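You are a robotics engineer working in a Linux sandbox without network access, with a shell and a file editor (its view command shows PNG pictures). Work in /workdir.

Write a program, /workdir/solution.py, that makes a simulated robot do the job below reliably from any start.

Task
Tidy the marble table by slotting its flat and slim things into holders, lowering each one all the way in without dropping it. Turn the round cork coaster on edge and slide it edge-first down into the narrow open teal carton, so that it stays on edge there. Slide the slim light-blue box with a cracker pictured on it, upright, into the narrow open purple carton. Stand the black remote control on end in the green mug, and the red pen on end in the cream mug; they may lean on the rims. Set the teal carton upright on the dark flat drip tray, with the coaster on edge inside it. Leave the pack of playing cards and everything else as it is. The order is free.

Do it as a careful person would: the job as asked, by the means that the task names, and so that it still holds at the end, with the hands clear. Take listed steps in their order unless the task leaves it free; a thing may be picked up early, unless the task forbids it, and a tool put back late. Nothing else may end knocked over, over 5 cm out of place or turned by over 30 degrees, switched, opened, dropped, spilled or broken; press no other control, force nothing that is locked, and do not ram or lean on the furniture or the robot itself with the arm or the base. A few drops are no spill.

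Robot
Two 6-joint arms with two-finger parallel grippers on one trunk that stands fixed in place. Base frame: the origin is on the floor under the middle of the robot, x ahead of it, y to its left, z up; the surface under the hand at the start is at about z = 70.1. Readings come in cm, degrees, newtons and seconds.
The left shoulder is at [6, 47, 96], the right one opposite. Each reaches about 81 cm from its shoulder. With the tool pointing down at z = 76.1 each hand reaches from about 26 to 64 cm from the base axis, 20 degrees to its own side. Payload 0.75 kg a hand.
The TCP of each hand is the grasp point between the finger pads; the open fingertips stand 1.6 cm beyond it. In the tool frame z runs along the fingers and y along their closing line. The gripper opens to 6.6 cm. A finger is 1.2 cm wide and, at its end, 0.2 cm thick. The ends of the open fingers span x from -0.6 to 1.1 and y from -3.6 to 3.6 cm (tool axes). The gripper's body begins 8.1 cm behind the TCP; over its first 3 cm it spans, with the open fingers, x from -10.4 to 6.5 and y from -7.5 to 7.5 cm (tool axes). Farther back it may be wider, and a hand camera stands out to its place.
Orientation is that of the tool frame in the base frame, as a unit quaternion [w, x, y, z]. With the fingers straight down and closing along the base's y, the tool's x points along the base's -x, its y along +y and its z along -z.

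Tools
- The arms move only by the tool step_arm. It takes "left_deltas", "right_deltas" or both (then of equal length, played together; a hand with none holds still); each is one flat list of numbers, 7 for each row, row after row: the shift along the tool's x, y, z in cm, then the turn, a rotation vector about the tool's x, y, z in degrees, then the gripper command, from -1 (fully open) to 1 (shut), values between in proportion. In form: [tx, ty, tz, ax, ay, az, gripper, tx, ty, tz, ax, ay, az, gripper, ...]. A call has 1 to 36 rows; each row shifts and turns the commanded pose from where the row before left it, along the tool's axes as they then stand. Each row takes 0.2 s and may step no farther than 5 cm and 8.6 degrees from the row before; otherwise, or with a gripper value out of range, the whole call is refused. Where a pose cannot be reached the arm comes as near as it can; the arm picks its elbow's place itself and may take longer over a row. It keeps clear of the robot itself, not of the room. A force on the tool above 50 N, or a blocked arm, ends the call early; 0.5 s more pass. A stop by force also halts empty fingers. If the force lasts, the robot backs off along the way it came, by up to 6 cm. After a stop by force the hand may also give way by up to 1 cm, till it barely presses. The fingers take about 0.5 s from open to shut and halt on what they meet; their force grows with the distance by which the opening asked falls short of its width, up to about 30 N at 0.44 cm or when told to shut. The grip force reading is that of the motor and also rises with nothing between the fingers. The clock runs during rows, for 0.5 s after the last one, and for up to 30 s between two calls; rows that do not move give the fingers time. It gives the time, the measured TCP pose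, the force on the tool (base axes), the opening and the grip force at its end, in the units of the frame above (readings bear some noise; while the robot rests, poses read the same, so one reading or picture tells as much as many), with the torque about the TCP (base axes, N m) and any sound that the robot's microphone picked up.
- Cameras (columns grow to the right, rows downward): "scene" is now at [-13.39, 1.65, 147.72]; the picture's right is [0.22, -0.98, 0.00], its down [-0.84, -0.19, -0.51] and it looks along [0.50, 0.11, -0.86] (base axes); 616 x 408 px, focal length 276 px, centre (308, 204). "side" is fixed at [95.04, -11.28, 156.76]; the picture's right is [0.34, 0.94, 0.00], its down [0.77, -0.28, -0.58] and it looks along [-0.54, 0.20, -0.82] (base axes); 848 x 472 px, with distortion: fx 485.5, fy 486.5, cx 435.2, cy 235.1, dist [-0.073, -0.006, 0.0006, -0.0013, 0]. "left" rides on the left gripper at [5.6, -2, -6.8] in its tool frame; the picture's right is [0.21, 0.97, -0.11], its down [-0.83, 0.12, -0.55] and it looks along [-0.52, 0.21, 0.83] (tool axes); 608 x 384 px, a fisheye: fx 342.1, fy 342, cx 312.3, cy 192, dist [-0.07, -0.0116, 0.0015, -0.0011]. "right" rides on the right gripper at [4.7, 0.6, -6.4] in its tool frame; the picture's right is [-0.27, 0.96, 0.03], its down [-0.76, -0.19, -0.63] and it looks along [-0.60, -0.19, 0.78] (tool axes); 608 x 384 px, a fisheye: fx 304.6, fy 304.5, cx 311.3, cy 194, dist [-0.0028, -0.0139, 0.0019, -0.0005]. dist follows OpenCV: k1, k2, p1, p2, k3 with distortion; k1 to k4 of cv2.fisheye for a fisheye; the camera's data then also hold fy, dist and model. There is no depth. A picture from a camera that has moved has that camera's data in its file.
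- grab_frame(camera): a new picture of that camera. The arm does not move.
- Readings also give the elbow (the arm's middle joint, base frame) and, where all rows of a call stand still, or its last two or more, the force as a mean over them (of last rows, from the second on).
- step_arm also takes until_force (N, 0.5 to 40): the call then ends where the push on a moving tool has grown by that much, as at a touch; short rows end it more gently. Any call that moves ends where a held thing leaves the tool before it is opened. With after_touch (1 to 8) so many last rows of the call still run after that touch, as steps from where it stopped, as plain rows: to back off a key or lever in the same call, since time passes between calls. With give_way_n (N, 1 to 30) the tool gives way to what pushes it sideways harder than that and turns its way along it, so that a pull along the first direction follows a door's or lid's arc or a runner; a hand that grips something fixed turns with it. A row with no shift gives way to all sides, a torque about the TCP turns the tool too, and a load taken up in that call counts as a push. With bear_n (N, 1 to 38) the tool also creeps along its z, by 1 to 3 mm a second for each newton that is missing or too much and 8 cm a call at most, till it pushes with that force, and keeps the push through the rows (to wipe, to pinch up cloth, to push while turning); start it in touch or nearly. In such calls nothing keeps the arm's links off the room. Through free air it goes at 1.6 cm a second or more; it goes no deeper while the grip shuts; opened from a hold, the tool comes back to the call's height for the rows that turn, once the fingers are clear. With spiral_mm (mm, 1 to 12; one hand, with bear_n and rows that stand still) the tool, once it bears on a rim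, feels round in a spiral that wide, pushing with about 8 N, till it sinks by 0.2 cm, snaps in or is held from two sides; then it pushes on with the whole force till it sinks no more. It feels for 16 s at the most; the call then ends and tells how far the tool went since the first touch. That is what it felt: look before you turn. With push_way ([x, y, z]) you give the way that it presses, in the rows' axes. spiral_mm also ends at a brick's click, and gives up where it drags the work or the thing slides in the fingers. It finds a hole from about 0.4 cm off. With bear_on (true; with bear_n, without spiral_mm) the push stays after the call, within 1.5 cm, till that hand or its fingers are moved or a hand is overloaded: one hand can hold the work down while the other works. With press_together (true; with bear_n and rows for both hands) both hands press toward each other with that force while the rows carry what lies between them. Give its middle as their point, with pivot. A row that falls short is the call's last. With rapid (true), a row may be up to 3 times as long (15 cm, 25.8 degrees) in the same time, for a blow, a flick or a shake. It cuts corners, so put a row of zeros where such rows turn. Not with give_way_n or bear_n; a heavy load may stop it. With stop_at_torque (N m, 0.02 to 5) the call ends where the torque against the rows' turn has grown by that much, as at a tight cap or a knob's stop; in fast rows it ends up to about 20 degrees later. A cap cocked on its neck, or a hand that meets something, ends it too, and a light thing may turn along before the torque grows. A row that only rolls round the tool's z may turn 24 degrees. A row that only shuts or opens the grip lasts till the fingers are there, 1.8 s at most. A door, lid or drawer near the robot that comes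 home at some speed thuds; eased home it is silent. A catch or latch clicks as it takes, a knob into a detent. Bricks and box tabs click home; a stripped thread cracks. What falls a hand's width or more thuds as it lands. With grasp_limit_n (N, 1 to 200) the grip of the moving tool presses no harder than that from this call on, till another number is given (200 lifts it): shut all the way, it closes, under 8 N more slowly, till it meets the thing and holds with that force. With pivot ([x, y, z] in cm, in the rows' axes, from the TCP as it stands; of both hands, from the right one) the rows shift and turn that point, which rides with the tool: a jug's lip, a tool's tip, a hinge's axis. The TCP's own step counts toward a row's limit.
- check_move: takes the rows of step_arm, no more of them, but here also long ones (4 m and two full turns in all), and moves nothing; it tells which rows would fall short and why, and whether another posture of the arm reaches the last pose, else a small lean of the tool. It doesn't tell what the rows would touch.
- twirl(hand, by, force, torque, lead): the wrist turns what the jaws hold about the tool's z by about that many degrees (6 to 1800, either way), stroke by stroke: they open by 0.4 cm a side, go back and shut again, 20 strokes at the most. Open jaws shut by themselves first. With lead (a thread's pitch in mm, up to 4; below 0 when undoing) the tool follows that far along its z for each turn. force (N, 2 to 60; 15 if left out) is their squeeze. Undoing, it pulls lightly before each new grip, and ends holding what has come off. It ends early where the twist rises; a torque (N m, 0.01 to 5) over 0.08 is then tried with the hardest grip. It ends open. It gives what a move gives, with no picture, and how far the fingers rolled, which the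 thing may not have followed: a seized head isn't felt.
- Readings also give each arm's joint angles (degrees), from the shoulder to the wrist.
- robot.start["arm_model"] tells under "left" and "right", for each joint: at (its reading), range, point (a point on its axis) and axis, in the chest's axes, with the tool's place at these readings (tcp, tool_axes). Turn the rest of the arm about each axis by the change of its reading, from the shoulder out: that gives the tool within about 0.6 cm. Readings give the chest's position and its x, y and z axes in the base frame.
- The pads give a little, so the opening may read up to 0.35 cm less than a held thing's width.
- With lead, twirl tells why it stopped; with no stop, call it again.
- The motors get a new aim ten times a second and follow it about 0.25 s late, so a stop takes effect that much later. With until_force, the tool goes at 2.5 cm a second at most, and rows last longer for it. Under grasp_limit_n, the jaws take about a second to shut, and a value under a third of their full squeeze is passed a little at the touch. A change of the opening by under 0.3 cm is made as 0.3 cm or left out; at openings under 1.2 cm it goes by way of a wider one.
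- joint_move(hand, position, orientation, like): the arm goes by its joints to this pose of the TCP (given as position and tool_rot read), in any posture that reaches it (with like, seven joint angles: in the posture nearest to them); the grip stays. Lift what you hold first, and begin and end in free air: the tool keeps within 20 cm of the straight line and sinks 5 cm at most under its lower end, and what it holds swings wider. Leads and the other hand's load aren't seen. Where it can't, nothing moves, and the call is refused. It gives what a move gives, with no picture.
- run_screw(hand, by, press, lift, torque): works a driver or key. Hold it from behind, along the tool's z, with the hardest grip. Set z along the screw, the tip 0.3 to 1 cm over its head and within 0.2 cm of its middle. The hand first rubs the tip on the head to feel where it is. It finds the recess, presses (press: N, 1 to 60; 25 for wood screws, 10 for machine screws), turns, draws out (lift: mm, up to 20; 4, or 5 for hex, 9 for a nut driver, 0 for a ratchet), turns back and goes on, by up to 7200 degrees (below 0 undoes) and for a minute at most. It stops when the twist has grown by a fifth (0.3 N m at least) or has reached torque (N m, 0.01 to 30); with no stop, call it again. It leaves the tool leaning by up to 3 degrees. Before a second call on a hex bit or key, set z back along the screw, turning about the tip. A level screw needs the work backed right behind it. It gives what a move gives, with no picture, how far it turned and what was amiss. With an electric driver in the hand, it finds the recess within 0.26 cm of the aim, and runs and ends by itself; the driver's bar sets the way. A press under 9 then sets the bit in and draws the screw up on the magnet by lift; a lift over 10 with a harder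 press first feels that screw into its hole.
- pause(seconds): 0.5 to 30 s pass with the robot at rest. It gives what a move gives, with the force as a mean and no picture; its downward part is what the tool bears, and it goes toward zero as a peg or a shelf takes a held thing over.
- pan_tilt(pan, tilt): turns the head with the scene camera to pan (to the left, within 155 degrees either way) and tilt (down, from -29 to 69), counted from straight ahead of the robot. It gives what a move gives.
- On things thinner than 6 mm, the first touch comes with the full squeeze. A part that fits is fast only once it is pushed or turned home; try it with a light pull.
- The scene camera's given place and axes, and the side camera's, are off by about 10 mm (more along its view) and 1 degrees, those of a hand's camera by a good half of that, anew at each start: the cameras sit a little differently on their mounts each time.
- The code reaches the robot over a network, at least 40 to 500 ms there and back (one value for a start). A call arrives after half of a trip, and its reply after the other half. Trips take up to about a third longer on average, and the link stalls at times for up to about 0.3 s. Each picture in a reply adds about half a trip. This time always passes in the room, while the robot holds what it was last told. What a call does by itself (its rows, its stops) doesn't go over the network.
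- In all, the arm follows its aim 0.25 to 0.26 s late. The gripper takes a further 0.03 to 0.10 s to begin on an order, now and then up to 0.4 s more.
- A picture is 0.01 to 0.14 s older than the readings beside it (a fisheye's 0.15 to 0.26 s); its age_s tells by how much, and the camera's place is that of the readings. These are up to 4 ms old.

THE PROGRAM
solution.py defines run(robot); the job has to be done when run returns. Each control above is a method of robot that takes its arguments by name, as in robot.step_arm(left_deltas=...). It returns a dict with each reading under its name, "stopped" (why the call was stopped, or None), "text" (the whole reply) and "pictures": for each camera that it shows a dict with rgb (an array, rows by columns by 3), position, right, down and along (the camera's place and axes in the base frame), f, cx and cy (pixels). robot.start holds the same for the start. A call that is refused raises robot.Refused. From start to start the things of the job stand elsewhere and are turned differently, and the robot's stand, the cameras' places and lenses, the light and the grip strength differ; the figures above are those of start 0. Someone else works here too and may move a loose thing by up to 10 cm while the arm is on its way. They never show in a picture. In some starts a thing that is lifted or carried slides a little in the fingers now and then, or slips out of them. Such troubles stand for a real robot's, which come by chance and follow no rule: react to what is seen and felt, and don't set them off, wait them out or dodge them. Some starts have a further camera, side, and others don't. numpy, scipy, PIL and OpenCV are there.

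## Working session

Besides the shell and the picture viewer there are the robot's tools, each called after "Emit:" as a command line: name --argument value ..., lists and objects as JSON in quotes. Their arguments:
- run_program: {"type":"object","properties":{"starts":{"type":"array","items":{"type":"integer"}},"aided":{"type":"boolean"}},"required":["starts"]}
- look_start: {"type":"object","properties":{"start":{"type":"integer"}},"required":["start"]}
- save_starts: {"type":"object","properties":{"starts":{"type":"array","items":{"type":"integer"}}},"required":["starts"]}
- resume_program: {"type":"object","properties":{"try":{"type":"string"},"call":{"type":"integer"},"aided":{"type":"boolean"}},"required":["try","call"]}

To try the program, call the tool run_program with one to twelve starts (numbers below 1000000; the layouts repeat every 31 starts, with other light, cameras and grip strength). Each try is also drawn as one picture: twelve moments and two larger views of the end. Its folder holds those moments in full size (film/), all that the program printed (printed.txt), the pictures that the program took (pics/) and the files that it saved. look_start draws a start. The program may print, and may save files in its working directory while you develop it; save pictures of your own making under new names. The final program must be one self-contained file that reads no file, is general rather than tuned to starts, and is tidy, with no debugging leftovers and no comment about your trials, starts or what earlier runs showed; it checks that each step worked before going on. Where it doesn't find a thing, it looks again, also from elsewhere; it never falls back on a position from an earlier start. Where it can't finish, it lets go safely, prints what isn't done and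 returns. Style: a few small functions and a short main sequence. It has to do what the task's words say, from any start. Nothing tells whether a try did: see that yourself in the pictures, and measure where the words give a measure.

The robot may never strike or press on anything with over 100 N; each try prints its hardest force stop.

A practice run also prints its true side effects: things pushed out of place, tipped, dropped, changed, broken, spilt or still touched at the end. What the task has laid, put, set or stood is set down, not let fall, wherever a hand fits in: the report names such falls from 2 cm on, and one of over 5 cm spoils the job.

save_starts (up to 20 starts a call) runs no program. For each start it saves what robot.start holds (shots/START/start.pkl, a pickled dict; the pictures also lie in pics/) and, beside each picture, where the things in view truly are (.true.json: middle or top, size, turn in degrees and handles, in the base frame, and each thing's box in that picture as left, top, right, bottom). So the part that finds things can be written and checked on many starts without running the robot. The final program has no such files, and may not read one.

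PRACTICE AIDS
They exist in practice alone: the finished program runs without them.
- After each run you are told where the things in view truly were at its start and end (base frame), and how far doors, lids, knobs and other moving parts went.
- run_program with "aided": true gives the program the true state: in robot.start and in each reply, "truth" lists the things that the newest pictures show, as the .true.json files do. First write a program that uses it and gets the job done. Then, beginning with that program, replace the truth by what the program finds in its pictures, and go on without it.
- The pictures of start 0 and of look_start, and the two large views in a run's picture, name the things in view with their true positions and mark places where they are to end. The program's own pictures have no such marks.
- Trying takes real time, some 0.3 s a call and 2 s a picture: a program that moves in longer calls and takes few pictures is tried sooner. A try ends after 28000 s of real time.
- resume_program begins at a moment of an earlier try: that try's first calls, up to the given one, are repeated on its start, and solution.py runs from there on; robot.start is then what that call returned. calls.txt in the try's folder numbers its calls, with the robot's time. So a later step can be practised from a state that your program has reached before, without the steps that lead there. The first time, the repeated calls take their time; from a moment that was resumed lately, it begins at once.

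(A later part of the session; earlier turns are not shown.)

```bash
cd /workdir && cat src/c_view.py src/d_world.py
```

```text
# ---------------------------------------------------------------- pictures

def ramp(value, low, high, softness):
    """1 between low and high, falling off softly to 0 outside."""
    return np.clip(0.5 + np.minimum(value - low, high - value) / softness, 0, 1)


def surroundings(light):
    """The brightness of the background, with dark things closed over."""
    small = cv2.resize(light, None, fx=0.125, fy=0.125, interpolation=cv2.INTER_AREA)
    closed = cv2.morphologyEx(small, cv2.MORPH_CLOSE, np.ones((11, 11), np.uint8))
    return cv2.resize(cv2.GaussianBlur(closed, (0, 0), 1), light.shape[::-1])


def bare_marble(log, saturation, light):
    """Where the picture is grey, light and smooth; the embossed glasses are not smooth."""
    grain = np.abs(log - cv2.GaussianBlur(log, (0, 0), 2))
    grain = cv2.medianBlur(np.clip(2000 * grain, 0, 255).astype(np.uint8), 15)
    grey = grey_erosion(saturation < 0.13, 11) & (saturation < 0.09) & (light > 0.4)
    smooth = grain < 5 + 2 * np.percentile(grain[grey] if grey.any() else 0, 30)
    cores = cv2.erode((grey & smooth).astype(np.uint8), np.ones((9, 9)))
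    _, patches, stats, _ = cv2.connectedComponentsWithStats(cores)
    return cv2.dilate(cores * (stats[patches, cv2.CC_STAT_AREA] > 400), np.ones((7, 7))) > 0


def stated_pose(picture):
    pose = shift(*picture["position"])
    axes = np.array([picture["right"], picture["down"], picture["along"]]).T
    pose[:3, :3] = Rotation.from_matrix(axes).as_matrix()
    return pose


class View:
    """One picture: its lens, its stated pose and how much each pixel has of each colour."""

    def __init__(self, camera, picture):
        self.camera = camera
        self.focal = np.array([picture["f"], picture.get("fy", picture["f"])])
        self.centre = np.array([picture["cx"], picture["cy"]]) - 0.5
        self.fisheye = np.r_[1, picture["dist"]][::-1] if camera in SHOULDER else None
        self.stated = stated_pose(picture)
        rgb = cv2.GaussianBlur(picture["rgb"].astype(np.float32), (0, 0), 0.8)
        self.size = np.array(rgb.shape[1::-1])
        self.rays = self.coarse_rays()
        self.blind = np.where(self.rays[..., Z] < np.cos(np.radians(62)), 0, np.inf)
        rgb /= self.marble(rgb[::2, ::2])
        self.log = np.log(rgb + 0.08)
        a, b = self.log[..., 0] - self.log[..., 1], self.log[..., 2] - self.log[..., 1]
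        hue, saturation, light = np.degrees(np.arctan2(b, a)), np.hypot(a, b), rgb.mean(2)
        light /= np.clip(surroundings(light), 0.85, 1.7)
        self.colours = np.stack([
            ramp(np.abs(wrap(hue - (h0 + h1) / 2)), -99, (h1 - h0) / 2, 8)
            * ramp(saturation, s0, s1, 0.06) * ramp(light, l0, l1, 0.12)
            for h0, h1, s0, s1, l0, l1 in COLOURS.values()], axis=-1)
        self.bare = bare_marble(self.log.mean(2), saturation, light)

    def project(self, points):
        """Pixels of points given in the camera's axes."""
        radius = np.hypot(points[..., X], points[..., Y]) + 1e-9
        bent = self.bend(np.minimum(np.arctan2(radius, points[..., Z]), 1.4))
        return points[..., :2] * (bent / radius)[..., None] * self.focal + self.centre

    def bend(self, angle):
        if self.fisheye is None:
            return np.tan(angle)
        return angle * np.polyval(self.fisheye, angle**2)

    def coarse_rays(self):
        """Lines of sight of every second pixel, in the camera's axes."""
        grid = np.stack(np.meshgrid(*(np.arange(0, n, 2) for n in self.size)), axis=-1)
        flat = (grid - self.centre) / self.focal
        angles = np.linspace(0, 1.4, 200)
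        angle = np.interp(norm(flat, axis=-1), self.bend(angles), angles)[..., None]
        return np.concatenate([unit(flat) * np.sin(angle), np.cos(angle)], -1).astype(np.float32)

    def marble(self, rgb):
        """The colour of the table top: the commonest bright, greyish one below the horizon."""
        light = rgb.mean(2)
        greyish = (np.ptp(rgb, axis=2) < 0.5 * light) & (light > 55) & (light < 200)
        rays = self.rays @ self.stated[:3, :3].T
        reach = (self.stated[Z, 3] - TABLE_HEIGHT) / np.maximum(-rays[..., Z], 1e-3)
        ahead = self.stated[X, 3] + reach * rays[..., X]
        on_table = greyish & (ahead > 20) & (ahead < 80)
        return np.median(rgb[on_table if on_table.sum() > 500 else light >= np.median(light)], 0)

    def pixels(self, points):
        """Row and column of points in the camera's axes, and whether they are in the picture."""
        uv = np.rint(self.project(points)).astype(int)
        inside = ((uv >= 2) & (uv < self.size - 2)).all(-1)
        uv = np.clip(uv, 0, self.size - 1)
        return uv[..., 1], uv[..., 0], inside


def depth_map(view, shape, pose):
    """Distance to a body along every second pixel's line of sight; pose is in the camera's axes."""
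    middle = place(pose, shape.middle)[0]
    cone = 1 - (0.55 * norm(shape.size) / norm(middle))**2
    near = view.rays @ unit(middle) > (np.sqrt(cone) if cone > 0 else -1)
    depth, back = np.full(near.shape, np.inf, np.float32), inv(pose)
    depth[near] = shape.hit(back[:3, 3], view.rays[near] @ back[:3, :3].T)
    return depth


def is_bare(view, depth, cover):
    """Whether the picture shows bare table where the body of this depth map should be."""
    expected = depth < cover
    enough = expected.sum() > max(15, 0.3 * np.isfinite(depth).sum())
    return enough and view.bare[::2, ::2][expected].mean() > 0.6


def likeness(view, shape, poses, cover):
    """For poses in the camera's axes: the share of the body that shows its colours less the share
    that does not, the share in view, and the area that faces the camera.

    cover is the depth of whatever may hide the body."""
    painted = shape.colours >= 0
    points, colours = place(poses, shape.points[painted]), shape.colours[painted]
    distance = norm(points, axis=-1)
    normals = shape.normals[painted] @ np.swapaxes(poses[..., :3, :3], -1, -2)
    area = np.maximum(-(normals * points).sum(-1), 0) / distance**3
    row, column, inside = view.pixels(points)
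    share = area / (area.sum(-1, keepdims=True) + 1e-9)
    share *= inside & (cover[row // 2, column // 2] > distance - 0.4)
    match = (share * (2 * view.colours[row, column, colours] - 1)).sum(-1)
    if len(shape.halo):
        halo = place(poses, shape.halo)
        row, column, inside = view.pixels(halo)
        bare = inside & np.isinf(cover[row // 2, column // 2])
        match -= (bare * (1 - view.colours[row, column, COLOUR_INDEX["marble"]])).mean(-1)
    return match, share.sum(-1), (area * distance**2).sum(-1)


def find_edges(view, shape, pose, cover, reach):
    """Look for the body's outline within reach pixels of where the pose puts it.

    Gives the points of the body, the pixels found for them, the normals there and weights."""
    points, ways, own, other, colours, border = shape.edges
    sight = points - inv(pose)[:3, 3]
    seen = place(pose, points)
    row, column, inside = view.pixels(seen)
    use = (((own * sight).sum(1) < 0) & (border | ((other * sight).sum(1) > 0)) & (colours >= 0)
           & inside & (cover[row // 2, column // 2] > norm(seen, axis=1) - 0.4))
    if use.sum() < 4:
        return None
    pixels = view.project(seen[use])
    along = unit(view.project(place(pose, points[use] + 0.02 * ways[use])) - pixels)
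    normals = along[:, ::-1] * [-1, 1]
    steps = np.arange(-reach - 5, reach + 6)
    lines = (pixels[:, None] + steps[:, None] * normals[:, None]).astype(np.float32)
    log = cv2.remap(view.log, lines, None, cv2.INTER_LINEAR, borderMode=cv2.BORDER_REPLICATE)
    column, row = np.moveaxis(np.clip(np.rint(lines).astype(int), 0, view.size - 1), -1, 0)
    colour = view.colours[row, column, colours[use, None]]
    contrast = norm(np.gradient(log, axis=1), axis=-1)
    ending = cv2.filter2D(colour, -1, np.array([[1, 1, 1, 0.5, 0, -0.5, -1, -1, -1]]) / 3.5)
    merit = np.clip(ending, 0, 1) * contrast / (contrast + 0.03)
    merit *= (contrast >= np.roll(contrast, 1, 1)) & (contrast >= np.roll(contrast, -1, 1))
    best = (merit * np.exp(-0.5 * (steps / reach)**2))[:, 5:-5].argmax(1) + 5
    each = np.arange(len(best))
    before, peak, after = (contrast[each, best + k] for k in (-1, 0, 1))
    offset = steps[best] + np.clip((after - before) / (4 * peak - 2 * before - 2 * after + 1e-9), -1, 1)
    weight = merit[each, best]
    return points[use], pixels + offset[:, None] * normals, normals, weight * (weight > 0.15)


# ---------------------------------------------------------------- what is where

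TABLE_HEIGHT = 70.5
CARTON_HEIGHT, MUG_HEIGHT = 7.5, 9.5
GRIP_PLANE = turn(X, 90)
UNPLACED = np.array([4, 4, 0.03, 0.2, 0.2, 25])
UNSEATED = np.array([4, 4, 0.4, 0.5, 0.5, 25])
IN_GRIP = np.array([0.3, 0.3, 0.08, 1.0, 1.0, 3.0])
SIZE_SPREAD = {"coaster": 0.03, "cracker box": 0.03, "purple carton": 0.03, "teal carton": 0.03,
               "tray": 0.04}
# The shares of its outline that must be found, and of its surface that must be in view,
# for a thing to count as found in a new place.
PROOF = {"coaster": (0.55, 0.4), "green mug": (0.5, 0.4), "cracker box": (0.74, 0.5),
         "purple carton": (0.35, 0.2), "teal carton": (0.5, 0.4),
         "cream mug": (0.42, 0.5), "remote": (0.8, 0.6), "pen": (0.55, 0.5), "tray": (0.7, 0.45)}
CELLS = np.moveaxis(np.mgrid[-2:90, -95:96, -2:34], 0, -1).astype(np.float32)
FLAT = [COLOUR_INDEX[colour] for colour in ("slate", "black", "red")]
RESTS = {"coaster": [shift(z=CARTON_HEIGHT)]}


class Belief:
    """A Gaussian estimate of named groups of numbers."""

    def __init__(self, spreads):
        ends = np.cumsum([len(spread) for spread in spreads.values()])
        self.slots = {name: np.arange(end - len(spreads[name]), end)
                      for name, end in zip(spreads, ends)}
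        self.mean = np.zeros(ends[-1])
        self.cov = np.diag(np.concatenate(list(spreads.values()))**2)

    def loosen(self, name, spread):
        self.cov[self.slots[name], self.slots[name]] += np.square(spread)

    def fade(self, name, spread, keep=0.0):
        """Forget a group, or all but a share of it."""
        slot = self.slots[name]
        self.mean[slot] *= keep
        self.cov[slot] *= keep
        self.cov[:, slot] *= keep
        self.loosen(name, np.multiply(spread, np.sqrt(1 - keep**2)))


class Fit:
    """The belief as it would be after matching one body's outline in a picture.

    pose_of gives the body's pose in the camera's axes for a state; the search begins at start."""

    def __init__(self, belief, groups, pose_of, view, shape, cover, start, reach=8):
        self.mean, self.cov, self.pose = belief.mean, belief.cov, start
        self.support = self.surprise = self.match = self.share = self.area = 0.0
        slots = np.concatenate([belief.slots[group] for group in groups])
        for span in (reach, (reach + 2) // 2, max(3, reach // 4)):
            edges = find_edges(view, shape, self.pose, cover, span)
            if edges is None or np.count_nonzero(edges[3]) < 4:
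                self.support = 0.0
                return
            self.settle(belief, slots, pose_of, view, shape, edges, span)
        self.match, self.share, self.area = likeness(view, shape, self.pose, cover)

    def settle(self, belief, slots, pose_of, view, shape, edges, span):
        """An iterated Kalman update in which stray edges lose their weight."""
        points, pixels, normals, weights = edges

        def misses(poses):
            return ((pixels - view.project(place(poses, points))) * normals).sum(-1)

        noise = np.hypot(0.7, shape.rough * view.focal[0] / norm(place(self.pose, points), axis=1))
        miss, identity = misses(self.pose), np.eye(len(self.mean))
        here = misses(pose_of(self.mean))
        varied = np.array([pose_of(self.mean + 1e-3 * identity[slot]) for slot in slots])
        slope = np.zeros((len(points), len(self.mean)))
        slope[:, slots] = (here - misses(varied)).T / 1e-3
        for width in np.linspace(span, span / 4, 3):
            trust = weights / noise**2 / (1 + miss**2 / (noise**2 + width**2))**2
            trust *= min(1.0, 14 / weights.sum())
            gain = inv(identity + (slope.T * trust) @ slope @ belief.cov)
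            pull = gain @ (slope.T * trust) @ (here + slope @ (self.mean - belief.mean))
            self.mean = belief.mean + belief.cov @ pull
            self.pose = pose_of(self.mean)
            miss = here = misses(self.pose)
        self.cov = (belief.cov @ gain + gain.T @ belief.cov) / 2
        self.surprise = pull @ belief.cov @ pull
        self.support = np.sum((weights > 0) & (np.abs(miss) < 1.7 * noise)) / (len(miss) + 6)

    def holds(self, support, share):
        """Whether this much of the outline was found, with the right colours within it."""
        off_colour = max(0.2 - self.match / max(self.share, 0.01), 0)
        return self.support - 0.4 * off_colour > support and self.share > share and self.surprise < 25


def slid(poses, middle, moves):
    """Poses moved in their parent's x-y plane and turned about their middles."""
    centre = place(poses, middle)[..., 0, :]
    x, y, angle = np.moveaxis(moves, -1, 0)
    return (shift(centre[..., X] + x, centre[..., Y] + y) @ turn(Z, angle)
            @ shift(-centre[..., X], -centre[..., Y]) @ poses)


def rate(view, shape, poses, cover):
    """How much of the picture each of many poses explains."""
    rated = [likeness(view, shape, poses[i:i + 400], cover) for i in range(0, len(poses), 400)]
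    match, _, area = np.concatenate(rated, axis=1)
    return match * area


def best_matches(view, shape, parent, seeds, cover):
    """Slide and turn seed poses in the parent's plane until the colours agree; gives the best
    pose at each of up to three places."""
    random, found = np.random.default_rng(0), []
    seeds = seeds[np.argsort(-rate(view, shape, parent @ seeds, cover))]
    while len(seeds) and len(found) < 3:
        near = norm(seeds[:, :3, 3] - seeds[0, :3, 3], axis=1) < 10
        best, seeds = seeds[near][:8], seeds[~near]
        for spread in (1.5, 0.9, 0.5, 0.25, 0.12):
            moves = random.normal(size=(12, len(best), 3)) * [spread, spread, 12 * spread]
            tried = np.r_[best, slid(best, shape.middle, moves).reshape(-1, 4, 4)]
            rating = rate(view, shape, parent @ tried, cover)
            best = tried[np.argsort(-rating)[:8]]
        found.append((rating.max(), best[0]))
    return [pose for rating, pose in sorted(found, key=lambda pair: -pair[0]) if rating > 0]


class World:
    """Where the things are and how the arms and cameras are off, refined with every picture."""

    PLAY = [0.15, 0.2, 0.2, 0.35, 0.35, 0.4]

    def __init__(self, robot):
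        self.robot, self.reply = robot, robot.start
        spreads = {"table": [1.0], "scene": [1.0, 1.0, 1.3, 0.9, 0.9, 0.7]}
        for side in SHOULDER:
            spreads[side] = [0.35, 0.35, 0.65, 0.35, 0.35, 0.35]
            spreads[side, "joints"] = [0.5, 0.6, 0.6, 2.5, 2.5, 2.5]
            spreads[side, "base"] = [0.6, 0.6, 0.6, 0.5, 0.5, 0.5]
            spreads[side, "play"] = self.PLAY
        for name in SHAPES:
            spreads[name], spreads[name, "size"] = UNPLACED, [SIZE_SPREAD.get(name, 0.012)]
        self.belief = Belief(spreads)
        self.mount = {side: inv(read_pose(self.reply, side))
                      @ stated_pose(self.reply["pictures"][side]) for side in SHOULDER}
        self.pictured_at = {side: read_joints(self.reply, side) for side in SHOULDER}
        self.known, self.held, self.inside, self.views, self.lost = {}, {}, {}, {}, set()
        self.clutter = (CELLS[..., X] > 20) & (CELLS[..., Z] > 1) & (CELLS[..., Z] < 12)

    # Poses by the present estimate, or by the given state.

    def value(self, group, state=None):
        return (self.belief.mean if state is None else state)[self.belief.slots[group]]

    def table(self, state=None):
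        return TABLE_HEIGHT + self.value("table", state)[0]

    def arm_base(self, side, state=None):
        middle = shift(40, 0, TABLE_HEIGHT)
        return middle @ nudge(self.value((side, "base"), state)) @ inv(middle)

    def joint_error(self, side, state=None):
        return self.value((side, "joints"), state) + self.value((side, "play"), state)

    def tool(self, side, state=None, q=None):
        """Where the tool truly is at the joint readings q (the latest, if left out)."""
        q = read_joints(self.reply, side) if q is None else q
        return self.arm_base(side, state) @ tool_pose(side, q + self.joint_error(side, state))

    def joints(self, side, poses):
        """The joint readings at which the tool truly has these poses."""
        return joints_for(side, inv(self.arm_base(side)) @ poses) - self.joint_error(side)

    def lens(self, side, state=None):
        return self.mount[side] @ nudge(self.value(side, state))

    def camera(self, view, state=None):
        if view.camera in SHOULDER:
            return self.tool(view.camera, state) @ self.lens(view.camera, state)
        return view.stated @ nudge(self.value("scene", state))

    def parent(self, name, state=None):
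        """The frame in whose x-y plane a thing can slide: the table's or the finger pads'."""
        if name in self.held:
            return self.tool(self.held[name], state) @ GRIP_PLANE
        return shift(z=self.table(state))

    def pose(self, name, state=None):
        step, start = self.value(name, state), self.known[name]
        pose = nudge(step) @ start
        pose[:3, 3] = start[:3, 3] + step[:3]
        return self.parent(name, state) @ pose

    def size(self, name, state=None):
        return 1 + self.value((name, "size"), state)[0]

    def body(self, name, state=None):
        """The pose with the thing's size worked in."""
        return self.pose(name, state) @ np.diag([self.size(name, state)] * 3 + [1])

    def middle(self, name):
        return place(self.body(name), SHAPES[name].middle)[0]

    def put(self, name, pose, spread, side=None):
        """Note that a thing now has this pose, in the named hand or by itself."""
        self.held.pop(name, None)
        if side:
            self.held[name] = side
        self.known[name] = inv(self.parent(name)) @ pose
        self.belief.fade(name, spread)

    def hand_parts(self, side):
        tool, width = self.tool(side), self.reply[f"{side}_width"]
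        return [(shape, tool) for shape in PALM] + [
            (shapes[sign], tool @ shift(y=sign * width / 2))
            for shapes in (FINGERS, KNUCKLES) for sign in (-1, 1)]

    def load(self, side):
        return [(SHAPES[name], self.body(name)) for name in self.held if self.held[name] == side]

    def robot_parts(self):
        parts = [(PLATFORM, np.eye(4))]
        for side in SHOULDER:
            q, shoulder = read_joints(self.reply, side), shift(*SHOULDER[side])
            parts += [(FOOT, shoulder), (ARM, shoulder @ turn(Z, q[0]) @ turn(Y, q[1])),
                      (ARM, links(side, q)[0]), *self.hand_parts(side)]
        return parts

    # Taking in a picture.

    def look(self, camera):
        """Take a picture and update all that it shows; gives the names of the things seen."""
        picture = self.robot.grab_frame(camera=camera)["pictures"][camera]
        view = self.views[camera] = View(camera, picture)
        self.let_time_pass()
        if camera in SHOULDER and self.reply[f"{camera}_width"] > 6.4:
            self.find_fingers(view)
        depths = {name: self.depth(name, view) for name in self.known if name not in self.lost}
        depths["robot"], seen = self.cover(view, self.robot_parts()), set()
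        for name in SHAPES:
            cover = np.min([depth for other, depth in depths.items() if other != name], axis=0)
            if self.follow(name, view, cover) or self.search(name, view, cover):
                seen.add(name)
                depths[name] = self.depth(name, view)
            elif name in depths and not self.unsure(camera) and is_bare(view, depths[name], cover):
                self.lost.add(name)
                del depths[name]
        self.lost -= seen
        if seen and not self.unsure(camera):
            self.carve(view, depths, seen)
        return seen

    def depth(self, name, view):
        return depth_map(view, SHAPES[name], self.in_view(name, view))

    def cover(self, view, parts):
        """The depth beyond which these parts, and the rim of the lens, hide the view."""
        back = inv(self.camera(view))
        depths = [depth_map(view, shape, back @ pose) for shape, pose in parts]
        return np.minimum(grey_erosion(np.min(depths, axis=0), 5), view.blind)

    def carve(self, view, depths, seen):
        """Whatever stands on the table besides the known things is not where the marble or a flat
        thing shows through."""
        flat = [depths[name] for name in seen & {"tray", "remote", "pen"} - set(self.held)]
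        clear = view.bare[::2, ::2] | np.isfinite(flat).any(0) & (view.colours[::2, ::2, FLAT].max(-1) > 0.5)
        clear &= np.isinf(depths["robot"])
        points = CELLS[self.clutter] + [0, 0, self.table()]
        row, column, inside = view.pixels(place(inv(self.camera(view)), points))
        free = inside & clear[row // 2, column // 2]
        for name in seen - set(self.held):
            plan = place(inv(self.body(name)), points) * [1, 1, 0] + SHAPES[name].middle * [0, 0, 1]
            free |= SHAPES[name].gap(plan) < (1.3 if "mug" in name else 2.3)
        self.clutter[self.clutter] = ~free

    def let_time_pass(self):
        for side, before in self.pictured_at.items():
            self.pictured_at[side] = q = read_joints(self.reply, side)
            self.belief.fade((side, "play"), self.PLAY, np.exp(-np.sqrt(norm(q - before) / 30)))
        for name in self.known:
            self.belief.loosen(name, IN_GRIP * [1, 1, 0.2, 0.2, 0.2, 1] if name in self.held
                               else [0.03, 0.03, 0, 0, 0, 0.3])

    def in_view(self, name, view, state=None):
        return inv(self.camera(view, state)) @ self.body(name, state)

    def fit(self, name, view, cover, start):
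        groups = ["table", view.camera, name, (name, "size")]
        groups += product({view.camera, self.held.get(name)} & set(SHOULDER),
                          ("joints", "base", "play"))
        reach = 0.7 * view.focal[0] / norm(place(start, SHAPES[name].middle))
        return Fit(self.belief, groups, lambda state: self.in_view(name, view, state), view,
                   SHAPES[name], cover, start, int(np.clip(reach, 4, 18)))

    def accept(self, fit):
        self.belief.mean, self.belief.cov = fit.mean, fit.cov
        return True

    def find_fingers(self, view):
        """Tell how the camera sits on the hand from where it sees the open fingers."""
        side, clear = view.camera, np.full(view.blind.shape, np.inf)
        unsure = self.belief.cov.diagonal()[self.belief.slots[side][X]] > 0.05
        for sign, shape in FINGERS.items():
            def pose_of(state, y=sign * self.reply[f"{side}_width"] / 2):
                return inv(self.lens(side, state)) @ shift(y=y)
            fit = Fit(self.belief, [side], pose_of, view, shape, clear, pose_of(None),
                      36 if unsure else 6)
            if fit.support > 0.5 and fit.surprise < 25:
                self.accept(fit)

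    def follow(self, name, view, cover):
        """Match a thing where it is expected, if the picture allows to expect that closely."""
        if name not in self.known or self.unsure(view.camera):
            return False
        fit = self.fit(name, view, cover, self.in_view(name, view))
        return fit.holds(0.7 * PROOF[name][0], 0.1) and self.accept(fit)

    def unsure(self, camera):
        """Whether nothing has told yet which way this camera truly looks."""
        if camera not in SHOULDER:
            return False
        return self.belief.cov.diagonal()[self.belief.slots[camera, "joints"]].max() > 2.0**2

    def search(self, name, view, cover):
        """Look for a thing wherever the picture has its colour."""
        size, (support, share) = np.diag([self.size(name)] * 3 + [1]), PROOF[name]
        parent, seeds = inv(self.camera(view)) @ self.parent(name), self.seeds(name, view, cover)
        if not len(seeds):
            return False
        for found in best_matches(view, SHAPES[name], parent, seeds @ size, cover):
            if name in self.known:
                fit = self.fit(name, view, cover, parent @ found)
                if fit.holds(0.8 * support, share / 2):
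                    return self.accept(fit)
            before = dict(self.known), self.belief.mean.copy(), self.belief.cov.copy()
            self.known[name] = found @ inv(size)
            self.belief.fade(name, UNSEATED if name in self.held or found[Z, 3] > 5 else UNPLACED)
            fit = self.fit(name, view, cover, parent @ found)
            TRACE(self, name, view, fit)
            if fit.holds(support, share):
                return self.accept(fit)
            self.known, self.belief.mean, self.belief.cov = before
        return False

    def seeds(self, name, view, cover):
        """Poses in the parent's frame from which to begin a search."""
        shape = SHAPES[name]
        if name in self.held:
            moves = block(np.arange(-3, 3.1), np.arange(-3, 3.1), np.arange(-40, 41, 10))
            return slid(inv(self.parent(name)) @ self.pose(name), shape.middle, moves)
        eye = inv(self.parent(name)) @ self.camera(view)
        coloured = view.colours[::2, ::2, shape.main_colour] > 0.5
        rays, seeds = view.rays[coloured] @ eye[:3, :3].T, []
        for rest in RESTS.get(name, [np.eye(4)]):
            middle = place(rest, shape.middle)[0]
            reach = (eye[Z, 3] - middle[Z]) / np.maximum(-rays[:, Z], 1e-3)
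            spots = eye[:2, 3] + reach[:, None] * rays[:, :2]
            near = ((reach < cover[coloured] + 2) & (rays[:, Z] < -0.35) & (spots[:, X] > 15)
                    & (spots[:, X] < 76) & (np.abs(spots[:, Y]) < 90))
            if name in self.known and name not in self.lost:
                near &= norm(spots - self.middle(name)[:2], axis=1) < 16
            pitch = np.clip(shape.size[:2].min() / 2.5, 0.6, 4)
            spots = np.unique(np.rint(spots[near] / pitch), axis=0) * pitch - middle[:2]
            moves = [(x, y, angle) for x, y in spots[::1 + len(spots) // 80]
                     for angle in shape.headings]
            seeds += list(slid(rest, shape.middle, np.array(moves))) if moves else []
        return np.array(seeds)
```

```bash
cd /workdir && cat src/e_room.py src/f_arm.py src/g_plan.py src/h_jobs.py
```

```text
# ---------------------------------------------------------------- room to move

def lattice(xs, ys, zs, pitch):
    """Points that fill a box."""
    return block(*(np.linspace(a, b, int(np.ceil(abs(b - a) / pitch)) + 1) for a, b in (xs, ys, zs)))


def hand_points(world, side, opening):
    """Points on the hand, in the tool's axes."""
    sections = [(1.6, -0.3, 0.8, 0.2), (-0.7, -1.3, 1.4, 1.2), (-3, -2.3, 2.0, 2.1),
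                (-5, -2.6, 2.7, 2.7)]
    fingers = [block([x0, x1], [-opening / 2 - thickness, opening / 2 + thickness], [z])
               for z, x0, x1, thickness in sections]
    return np.vstack([*fingers, lattice([-3.2, 3.2], [-7.5, 7.5], [-7.3, -9.7], 3.2),
                      lattice([-3.2, 3.2], [-3.2, 3.2], [-13, -22.5], 6.4),
                      lattice([-10.6, -6], [-2.4, 2.4], [-9.0, -13.6], 4.8),
                      place(world.lens(side), block([-1.1, 1.1], [-1.1, 1.1], [-2.2, 0]))])


def squeeze(room, least, ample):
    """A cost that is 0 with ample room, rises to 1 at the least room and is endless below."""
    return np.where(room < least, np.inf, np.clip((ample - room) / (ample - least), 0, 1)**2)


def strain(q):
    """The cost of postures: near joint limits, or with the camera bracket near the forearm."""
    q = np.nan_to_num(q)
    bracket = np.maximum(104 - q[..., 4], 140 - np.abs(q[..., 5]))
    return squeeze(np.minimum(joint_room(q), bracket), 0, 12) + squeeze(q[..., 4], 8, 30)


class Room:
    """How far each place is from what is known to be solid, and from what may be so."""

    def __init__(self, world, without=None):
        self.world, self.floor = world, np.array([0, 0, world.table()])
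        nodes = CELLS + self.floor
        solid = PLATFORM.gap(nodes)
        for name in set(world.known) - set(world.held) - world.lost - {without}:
            near = np.abs(nodes - world.middle(name)).max(-1) < SHAPES[name].size.max() / 2 + 6
            gap = SHAPES[name].gap(place(inv(world.body(name)), nodes[near]))
            solid[near] = np.minimum(solid[near], gap)
        overhung = np.minimum.accumulate(solid[..., ::-1], axis=-1)[..., ::-1]
        self.solid = np.minimum(overhung, CELLS[..., Z] + 0.4)
        taken = gaussian_filter(world.clutter.astype(np.float32), 0.9) > 0.38
        taken |= (CELLS[..., X] > 83) & (CELLS[..., Z] < 28)
        self.doubtful = distance_transform_edt(~taken) - distance_transform_edt(taken)

    def gap(self, field, points):
        index = np.moveaxis(points - self.floor - CELLS[0, 0, 0], -1, 0)
        return map_coordinates(field, index, order=1, mode="nearest")

    def clearance(self, side, q):
        """The clearance of the hand and of what it holds, in each of the postures q."""
        world = self.world
        points = [hand_points(world, side, world.reply[f"{side}_width"])]
        points += [place(inv(world.tool(side)) @ body, shape.edges[0][::4])
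                   for shape, body in world.load(side)]
        points = place(world.tool(side, q=q), np.vstack(points))
        return self.gap(np.minimum(self.solid, self.doubtful), points).min(-1)

    def crowding(self, points, allowance=0.0):
        """The cost of having each set of points where it is."""
        solid, doubtful = ((self.gap(field, points) + allowance).min(-1)
                           for field in (self.solid, self.doubtful))
        return 2 * squeeze(solid, 0.7, 2.3) + np.maximum(2 - doubtful, 0)**2

    def cost(self, side, tools, opening, back, rise):
        """The cost of tool poses that are left by backing off or by rising."""
        tools = np.array([tools, tools @ shift(z=-back), shift(z=rise) @ tools])
        q = self.world.joints(side, tools)
        cost = np.where(np.ptp(q, axis=0).max(-1) < 70, strain(q).max(0), np.inf)
        points, able = hand_points(self.world, side, opening), np.flatnonzero(np.isfinite(cost))
        fingertips = 0.42 * np.maximum(points[:, Z] + 3.5, 0)
        for some in np.array_split(able, len(able) // 2000 + 1):
            placed = place(tools.reshape(3, -1, 4, 4)[:2 if back else 1, some], points)
            cost.flat[some] += self.crowding(placed, fingertips).max(0)
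        return cost


# ---------------------------------------------------------------- moving an arm

OPEN = 6.6
RANDOM = np.random.default_rng(0)
MIRROR = {"left": np.ones(6), "right": np.array([-1, 1, 1, -1, 1, -1])}
PARKED = np.array([50, -14, 100, 0, 90, 0])


class Setback(Exception):
    """A step did not work out."""


class Arm:
    """Takes an arm to wanted joint readings, allowing for the friction and sag of its joints."""

    def __init__(self, world, side):
        self.world, self.side, self.opening = world, side, OPEN
        self.extra_lag, self.forward = np.zeros((2, 6)), np.ones(6, bool)
        self.take_bearings()

    def take_bearings(self):
        """Command the pose that the arm has, so that the rows to come start from a known one."""
        robot, reply, side = self.world.robot, self.world.reply, self.side
        self.aim, self.wanted = read_pose(reply, side), self.joints()
        with suppress(robot.Refused):
            self.world.reply = robot.joint_move(
                hand=side, position=list(reply[f"{side}_position"]),
                orientation=list(reply[f"{side}_tool_rot"]), like=list(reply[f"{side}_joint angles"]))

    def joints(self):
        return read_joints(self.world.reply, self.side)

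    def width(self):
        return self.world.reply[f"{self.side}_width"]

    def lag(self, q):
        """By how much each joint will read more than it is told, going the way it last went."""
        load = np.sin(np.radians(q[1] + 11.3)) + 0.65 * np.sin(np.radians(q[1] + q[2]))
        usual = np.array([[0.15, 0.3 + 1.2 * load, 0.55, 0.25, 0.25, 0.25],
                          [-0.15, -0.55, -0.35, -0.25, -0.25, -0.25]])
        return np.choose(self.forward, usual + self.extra_lag)

    def rows_to(self, pose):
        """Rows of step_arm that take the commanded pose to this one."""
        step, rows = step_between(self.aim, pose), []
        count, start = int(max(norm(step[:3]) / 4.8, norm(step[3:]) / 8.3)) + 1, self.aim
        for part in np.arange(1, count + 1) / count:
            before, self.aim = self.aim, start @ nudge(part * step)
            rows.append(step_between(before, self.aim))
        return rows

    def send(self, rows, **options):
        grip = 1 - 2 * self.opening / OPEN
        for first in range(0, len(rows), 36):
            deltas = [float(number) for row in rows[first:first + 36] for number in (*row, grip)]
            reply = self.world.robot.step_arm(**{f"{self.side}_deltas": deltas}, **options)
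            self.world.reply = reply
            if reply["stopped"]:
                self.take_bearings()
                raise Setback(f"the {self.side} arm stopped: {reply['stopped']}")

    def follow(self, path, free=True, **options):
        """Go through these postures; where the arm ends up free, learn from how far it is off."""
        rows = []
        for q in path:
            self.forward = np.where(np.abs(q - self.wanted) > 0.03, q > self.wanted, self.forward)
            self.wanted = q
            rows += self.rows_to(tool_pose(self.side, q - self.lag(q)))
        self.send(rows + [np.zeros(6)], **options)
        miss = self.joints() - self.wanted
        if free:
            self.extra_lag[self.forward.astype(int), range(6)] += miss
            self.extra_lag = np.clip(self.extra_lag, -2, 2)

    def settle(self, tolerance=0.15):
        """Correct the joints that came to rest off the mark."""
        wanted = self.wanted
        for _ in range(3):
            self.wanted = q = self.joints()
            miss = step_between(tool_pose(self.side, q), tool_pose(self.side, wanted))
            if norm(miss[:3]) + 0.05 * norm(miss[3:]) < tolerance:
                break
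            self.follow([np.where(np.abs(wanted - q) > [0.08, 0.08, 0.1, 0.2, 0.2, 0.4], wanted, q)])
        self.wanted = self.joints()

    def slide(self, *poses, pace=1.2, **options):
        """Take the tool in straight lines through these true poses, by pace cm a row."""
        start, path = self.world.tool(self.side, q=self.wanted), []
        for pose in poses:
            step = step_between(start, pose)
            count = int(max(norm(step[:3]), norm(step[3:]) / 2.5) / pace) + 1
            path += [start @ nudge(part * step) for part in np.arange(1, count + 1) / count]
            start = pose
        path = self.world.joints(self.side, np.array(path))
        if joint_room(path).min() < -4:
            raise Setback(f"the {self.side} arm cannot reach there")
        self.follow(path, **options)

    def travel(self, goal):
        """Go to a posture by the joints, raised on the way as far as is needed to clear all."""
        start, room = self.wanted, Room(self.world)
        routes = []
        for rise in (0, 3, 6, 10, 15, 20, 30, 40):
            up = np.array([0, -rise, 0, 0, 0, 0])
            stops = np.array([start, start + up, goal + up, goal])
            stops[1:3] = np.maximum(stops[1:3], JOINT_MIN)
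            path = np.vstack([np.linspace(a, b, int(norm((b - a) / [3, 3, 4, 6, 6, 7])) + 2)[1:]
                              for a, b in zip(stops, stops[1:]) if np.any(a != b)] or [goal])
            gaps = room.clearance(self.side, np.vstack([start, path]))
            tools = tool_pose(self.side, np.vstack([start, path]))[:, :3, 3]
            needed = np.minimum(gaps[0] - 0.3 + 0.15 * norm(tools - tools[0], axis=1),
                                gaps[-1] - 0.3 + 0.15 * norm(tools - tools[-1], axis=1))
            routes.append((np.max(np.minimum(needed, 3.5) - gaps), path))
            if routes[-1][0] <= 0:
                break
        self.follow(min(routes, key=lambda route: route[0])[1])

    def look_at(self, points, weights, near, freedom):
        """Take a picture from the posture, within some degrees of freedom from near, that has the
        best view of the points; gives how well each of them was in view."""
        world, side, view = self.world, self.side, self.world.views[self.side]
        offsets = RANDOM.normal(size=(2500, 6)) * np.linspace(0, 1, 2500)[:, None]**0.5
        q = near + freedom * offsets * [0.8, 0.5, 0.6, 0.8, 0.8, 2]
        lenses = world.tool(side, q=q) @ world.lens(side)
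        row, column, inside = view.pixels(place(inv(lenses), points))
        clear = np.isinf(grey_erosion(world.cover(view, world.hand_parts(side) + world.load(side)), 5))
        sight = lenses[:, None, :3, 3] - points
        quality = (inside * clear[row // 2, column // 2] * ramp(unit(sight)[..., Z], 0.55, 9, 0.4)
                   * np.minimum(1, 36 / norm(sight, axis=-1))**2)
        room = Room(world).clearance(side, q)
        cost = (strain(q) + squeeze(room, min(2.5, room[0] - 0.1), 5) + norm(offsets, axis=1) / 4
                - 8 * quality @ weights / (np.max(quality @ weights) + 1e-6))
        best = np.argmin(np.where(lenses[:, Z, 3] > min(lenses[0, Z, 3] - 1, world.table() + 28), cost, np.inf))
        self.travel(q[best])
        return world.look(side), quality[best]

    def park(self):
        if norm(self.wanted - PARKED * MIRROR[self.side]) > 5:
            self.travel(PARKED * MIRROR[self.side])

    def grip(self, opening, **options):
        self.opening = opening
        self.send([np.zeros(6)] * 2, **options)


# ---------------------------------------------------------------- choosing grasps and goals

# For each thing: its holder, the opening to take it with, the grip force (N), the width that
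# the shut fingers read, and how far it is lowered into the holder.
Job = namedtuple("Job", "holder opening force width depth")
JOBS = {
    "teal carton": Job("tray", 3.6, 10, 0.25, 2.5),
    "coaster": Job("teal carton", 4.0, 25, 0.5, 7.2),
    "cracker box": Job("purple carton", OPEN, 9, 3.75, 7.2),
    "remote": Job("green mug", OPEN, 30, 4.5, 8.8),
    "pen": Job("cream mug", 3.6, 20, 0.9, 8.8),
}
Plan = namedtuple("Plan", "cost side approach hold goal")
FROM_ABOVE = turn(Y, 180) @ shift(-0.27, 0, -1.6)
CARTON_FLOOR, MUG_FLOOR, TRAY_FLOOR = 0.3, 0.7, 0.3
LIFT, BACK_OFF, RELAY_COST = 13.0, 4.0, 2.5


def choices(*options):
    """Every combination of the options, as one array for each of them."""
    return np.array(list(product(*options)), float).T


def upright_grasps(x, y, z, pitches):
    """Holds with the fingertips at these places and the pads along the thing's length."""
    x, y, pitch, flip = choices(x, y, pitches, [0, 180])
    tips = shift(x, y, z + 0.5 * np.abs(np.sin(np.radians(pitch))))
    return tips, turn(Y, pitch) @ turn(Z, flip) @ FROM_ABOVE, x, pitch


def rim_grasps(world):
    """Holds on the coaster's faces, where it overhangs the carton that it lies on."""
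    carton = inv(world.pose("coaster")) @ world.pose("purple carton")
    side, heading, flip = choices([0, 180], range(-60, 61, 15), [0, 180])
    walls = carton @ turn(Z, side) @ shift(y=3.1 * world.size("purple carton"))
    tips = walls @ shift(inv(walls)[:, X, 3], 0.5 * np.abs(np.sin(np.radians(heading))))
    tips[:, Z, 3] = SHAPES["coaster"].middle[Z]
    bite = 4.8 * world.size("coaster") - norm(tips[:, :2, 3], axis=1)
    return (tips @ turn(Z, heading), turn(X, -90) @ turn(Z, flip) @ FROM_ABOVE,
            2 * squeeze(bite, 0.7, 1.9))


def grasps(world, name):
    """Tool poses in the thing's axes: the holds, for each hold the slightly askew poses from which
    the closing fingers pull the thing into it, and the costs of those."""
    size, askew, extra = world.size(name), np.eye(4)[None], np.zeros(1)
    if name == "coaster":
        tips, hands, cost = rim_grasps(world)
        askew, extra = turn(X, [17, 23, 30, 37]), np.array([0, 0.1, 0.4, 1.2])
    elif name == "teal carton":
        tips, hands, x, pitch = upright_grasps([-2, 0, 2], [-2.8 * size, 2.8 * size],
                                               CARTON_HEIGHT * size - 2.4, range(-45, 46, 15))
        slant = np.radians(pitch)
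        to_end_wall = 6.2 - np.abs(x + 2.2 * np.tan(slant)) - 1.5 / np.cos(slant)
        cost = squeeze(to_end_wall, 0.8, 2) + 0.1 * np.abs(x) + (pitch / 80)**2
    elif name == "cracker box":
        tips, hands, x, pitch = upright_grasps([0], [0], 12.5 * size - 3, range(-60, 61, 15))
        cost = (pitch / 80)**2
    elif name == "pen":
        tips, hands, x, pitch = upright_grasps([-3.3, 3.3], [0], -0.15, range(-48, 49, 12))
        cost = (pitch / 120)**2
    else:
        tips, hands, x, pitch = upright_grasps([-4.5, -2.5, 2.5, 4.5], [0], 0.1, range(-48, 49, 12))
        yaw, roll = choices([0, -12, 12], [0, -9, 9])
        askew = shift(z=np.abs(roll) / 22) @ turn(Z, yaw) @ turn(X, roll)
        cost, extra = (pitch / 120)**2 + (x / 6)**2, np.abs(yaw) / 24 + np.abs(roll) / 12
    return tips @ hands, tips[:, None] @ askew @ hands[:, None], cost[:, None] + extra


def seats(world, name):
    """Poses in its holder's axes in which a thing is all the way in, and their costs."""
    size, shape = world.size(name), SHAPES[name]
    centred = shift(*-size * shape.middle)
    if name == "teal carton":
        x, y, yaw = choices(np.arange(-3, 3.1, 1.5), np.arange(-3, 3.1, 1.5), range(0, 360, 12))
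        poses = shift(x, y, TRAY_FLOOR) @ turn(Z, yaw)
        to_rim = ([11.3, 6.9] - np.abs(place(poses, size * shape.corners)[..., :2])).min((1, 2))
        return poses[to_rim > 0.3], 1.5 * squeeze(to_rim[to_rim > 0.3], 0.3, 2.5)
    if name == "cracker box":
        x, yaw = choices([-1.7, 0, 1.7], [0, 180])
        return shift(x, 0, CARTON_FLOOR) @ turn(Z, yaw), 0.2 * np.abs(x)
    if name == "coaster":
        face, spin = choices([-90, 90], range(0, 360, 10))
        poses = shift(z=CARTON_FLOOR + 4.8 * size) @ turn(X, face) @ turn(Z, spin) @ centred
        return poses, np.zeros(len(poses))
    most, length = (20, 14.2) if name == "pen" else (10, 17.5)
    yaw, lean, end = choices(range(0, 360, 15), np.linspace(-most, most, 5), [-1, 1])
    foot = turn(Z, yaw) @ shift(-4.4 * np.tan(np.radians(lean)), 0, MUG_FLOOR)
    standing = turn(Y, lean + 90 * end) @ shift(-end * length / 2, 0, -shape.middle[Z])
    return foot @ standing, 0.8 * (lean / most)**2


def taking_cost(world, room, name, side, tools):
    back = BACK_OFF if name == "coaster" else 0
    return room.cost(side, tools, JOBS[name].opening, back, LIFT)


def setting_cost(room, name, side, tools):
    return room.cost(side, tools, JOBS[name].opening, BACK_OFF, JOBS[name].depth + 5)


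def ways_to_take(world, room, name, side):
    """For each hold: the hold, the best pose to close the fingers in, and its cost."""
    holds, approaches, cost = grasps(world, name)
    palm = hand_points(world, side, 0)
    palm = place(holds, palm[palm[:, Z] < -5.5]) / world.size(name)
    cost = (cost + squeeze(SHAPES[name].gap(palm).min(-1), 0.3, 1.2)[:, None]
            + taking_cost(world, room, name, side, world.pose(name) @ approaches))
    return holds, approaches[range(len(holds)), cost.argmin(1)], cost.min(1)


def goals_for(world, room, name):
    """Where a thing may end; the carton goes where the coaster can still be slotted into it."""
    poses, cost = seats(world, name)
    poses = world.pose(JOBS[name].holder) @ poses
    if name == "teal carton" and {"coaster", "purple carton"} <= set(world.known) - set(world.inside):
        onward = []
        for side in SHOULDER:
            holds, _, taking = ways_to_take(world, Room(world, "coaster"), "coaster", side)
            tools = poses[:, None] @ seats(world, "coaster")[0] @ holds[taking.argmin()]
            onward.append(min(taking.min(), 6) + setting_cost(room, "coaster", side, tools).min(1))
        cost = cost + np.minimum(np.min(onward, axis=0), 12)
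    return poses, cost


def free_spots(world, room, name):
    """Poses on the bare table, among the other things, in which a thing can be set down."""
    middles = np.array([world.middle(other)[:2] for other in world.known])
    x, y, yaw = choices(range(26, 58, 4), range(-60, 61, 4), range(0, 360, 20))
    among = Delaunay(middles).find_simplex(np.c_[x, y]) >= 0
    poses = (shift(x, y, world.table()) @ turn(Z, yaw))[among]
    outline = place(poses, SHAPES[name].points[::8] * [1.15, 1, 0] + [0, 0, 2])
    flat_things = [SHAPES[other].gap(place(inv(world.body(other)), outline - [0, 0, 1.5])).min(-1)
                   for other in world.known if other != name]
    return poses[(room.crowding(outline) < 0.1) & (np.min(flat_things, axis=0) > 3)]


def cheapest(ways, goals, setting):
    plans = []
    for side, (holds, approaches, taking) in ways.items():
        total = taking + setting[side]
        goal, hold = np.unravel_index(total.argmin(), total.shape)
        plans.append(Plan(total.min(), side, approaches[hold], holds[hold], goals[goal]))
    return min(plans, key=lambda plan: plan.cost)


def make_plan(world, name):
    """The best way into the holder. Where there is no good one, the plan's goal is a spot on the
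    table from which there is; otherwise the goal is left open until the thing is in the hand."""
    room = Room(world, name)
    ways = {side: ways_to_take(world, room, name, side) for side in SHOULDER}
    holds, (goals, cost) = ways["left"][0], goals_for(world, room, name)
    setting = {side: cost[:, None] + setting_cost(room, name, side, goals[:, None] @ holds)
               for side in SHOULDER}
    direct = cheapest(ways, goals, setting)._replace(goal=None)
    spots = [] if direct.cost < RELAY_COST + 1 or name in ("coaster", "teal carton") else free_spots(world, room, name)
    if not len(spots):
        return direct
    at_spots = {side: taking_cost(world, room, name, side, spots[:, None] @ holds) for side in SHOULDER}
    onward = np.min([at_spots[side] + setting[side].min(0) for side in SHOULDER], axis=(0, 2))
    relay = cheapest(ways, spots, {side: at_spots[side] + 1.5 * onward[:, None] + RELAY_COST
                                   for side in SHOULDER})
    return min(direct, relay, key=lambda plan: plan.cost)


# ---------------------------------------------------------------- the job

LOOKING_DOWN = np.array([0, 10, 80, 0, 90, 0])


def take_turn(arms, side):
    """The arm on this side, with the other one out of its way."""
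    for arm in arms.values():
        if arm.side != side:
            arm.park()
    return arms[side]


def facing(side, point):
    """A raised posture with the hand over the table, turned toward a point."""
    x, y = (point - SHOULDER[side])[:2]
    return LOOKING_DOWN + [np.degrees(np.arctan2(y, x)), 0, 0, 0, 0, 0]


def survey(world, arms, margin):
    """Look over the table with each hand's camera, to a margin beyond the things known so far."""
    ys = [world.middle(name)[Y] for name in world.known] or [-40, 40]
    points = lattice([22, 68], [min(ys) - margin, max(ys) + margin], [world.table()] * 2, 5)
    weights = np.ones(len(points))
    for side in arms:
        arm = take_turn(arms, side)
        for _ in range(5):
            closeness = weights / (1 + (norm(points - SHOULDER[side], axis=1) / 60)**6)
            near = facing(side, closeness @ points / closeness.sum())
            weights *= 1 - 0.6 * arm.look_at(points, weights, near, 30)[1]
    arm.park()
    world.look("scene")


def first_look(world):
    world.reply = world.robot.pan_tilt(pan=world.reply["head pan, tilt"][0], tilt=52)
    for camera in ("scene", *SHOULDER):
        world.look(camera)
```

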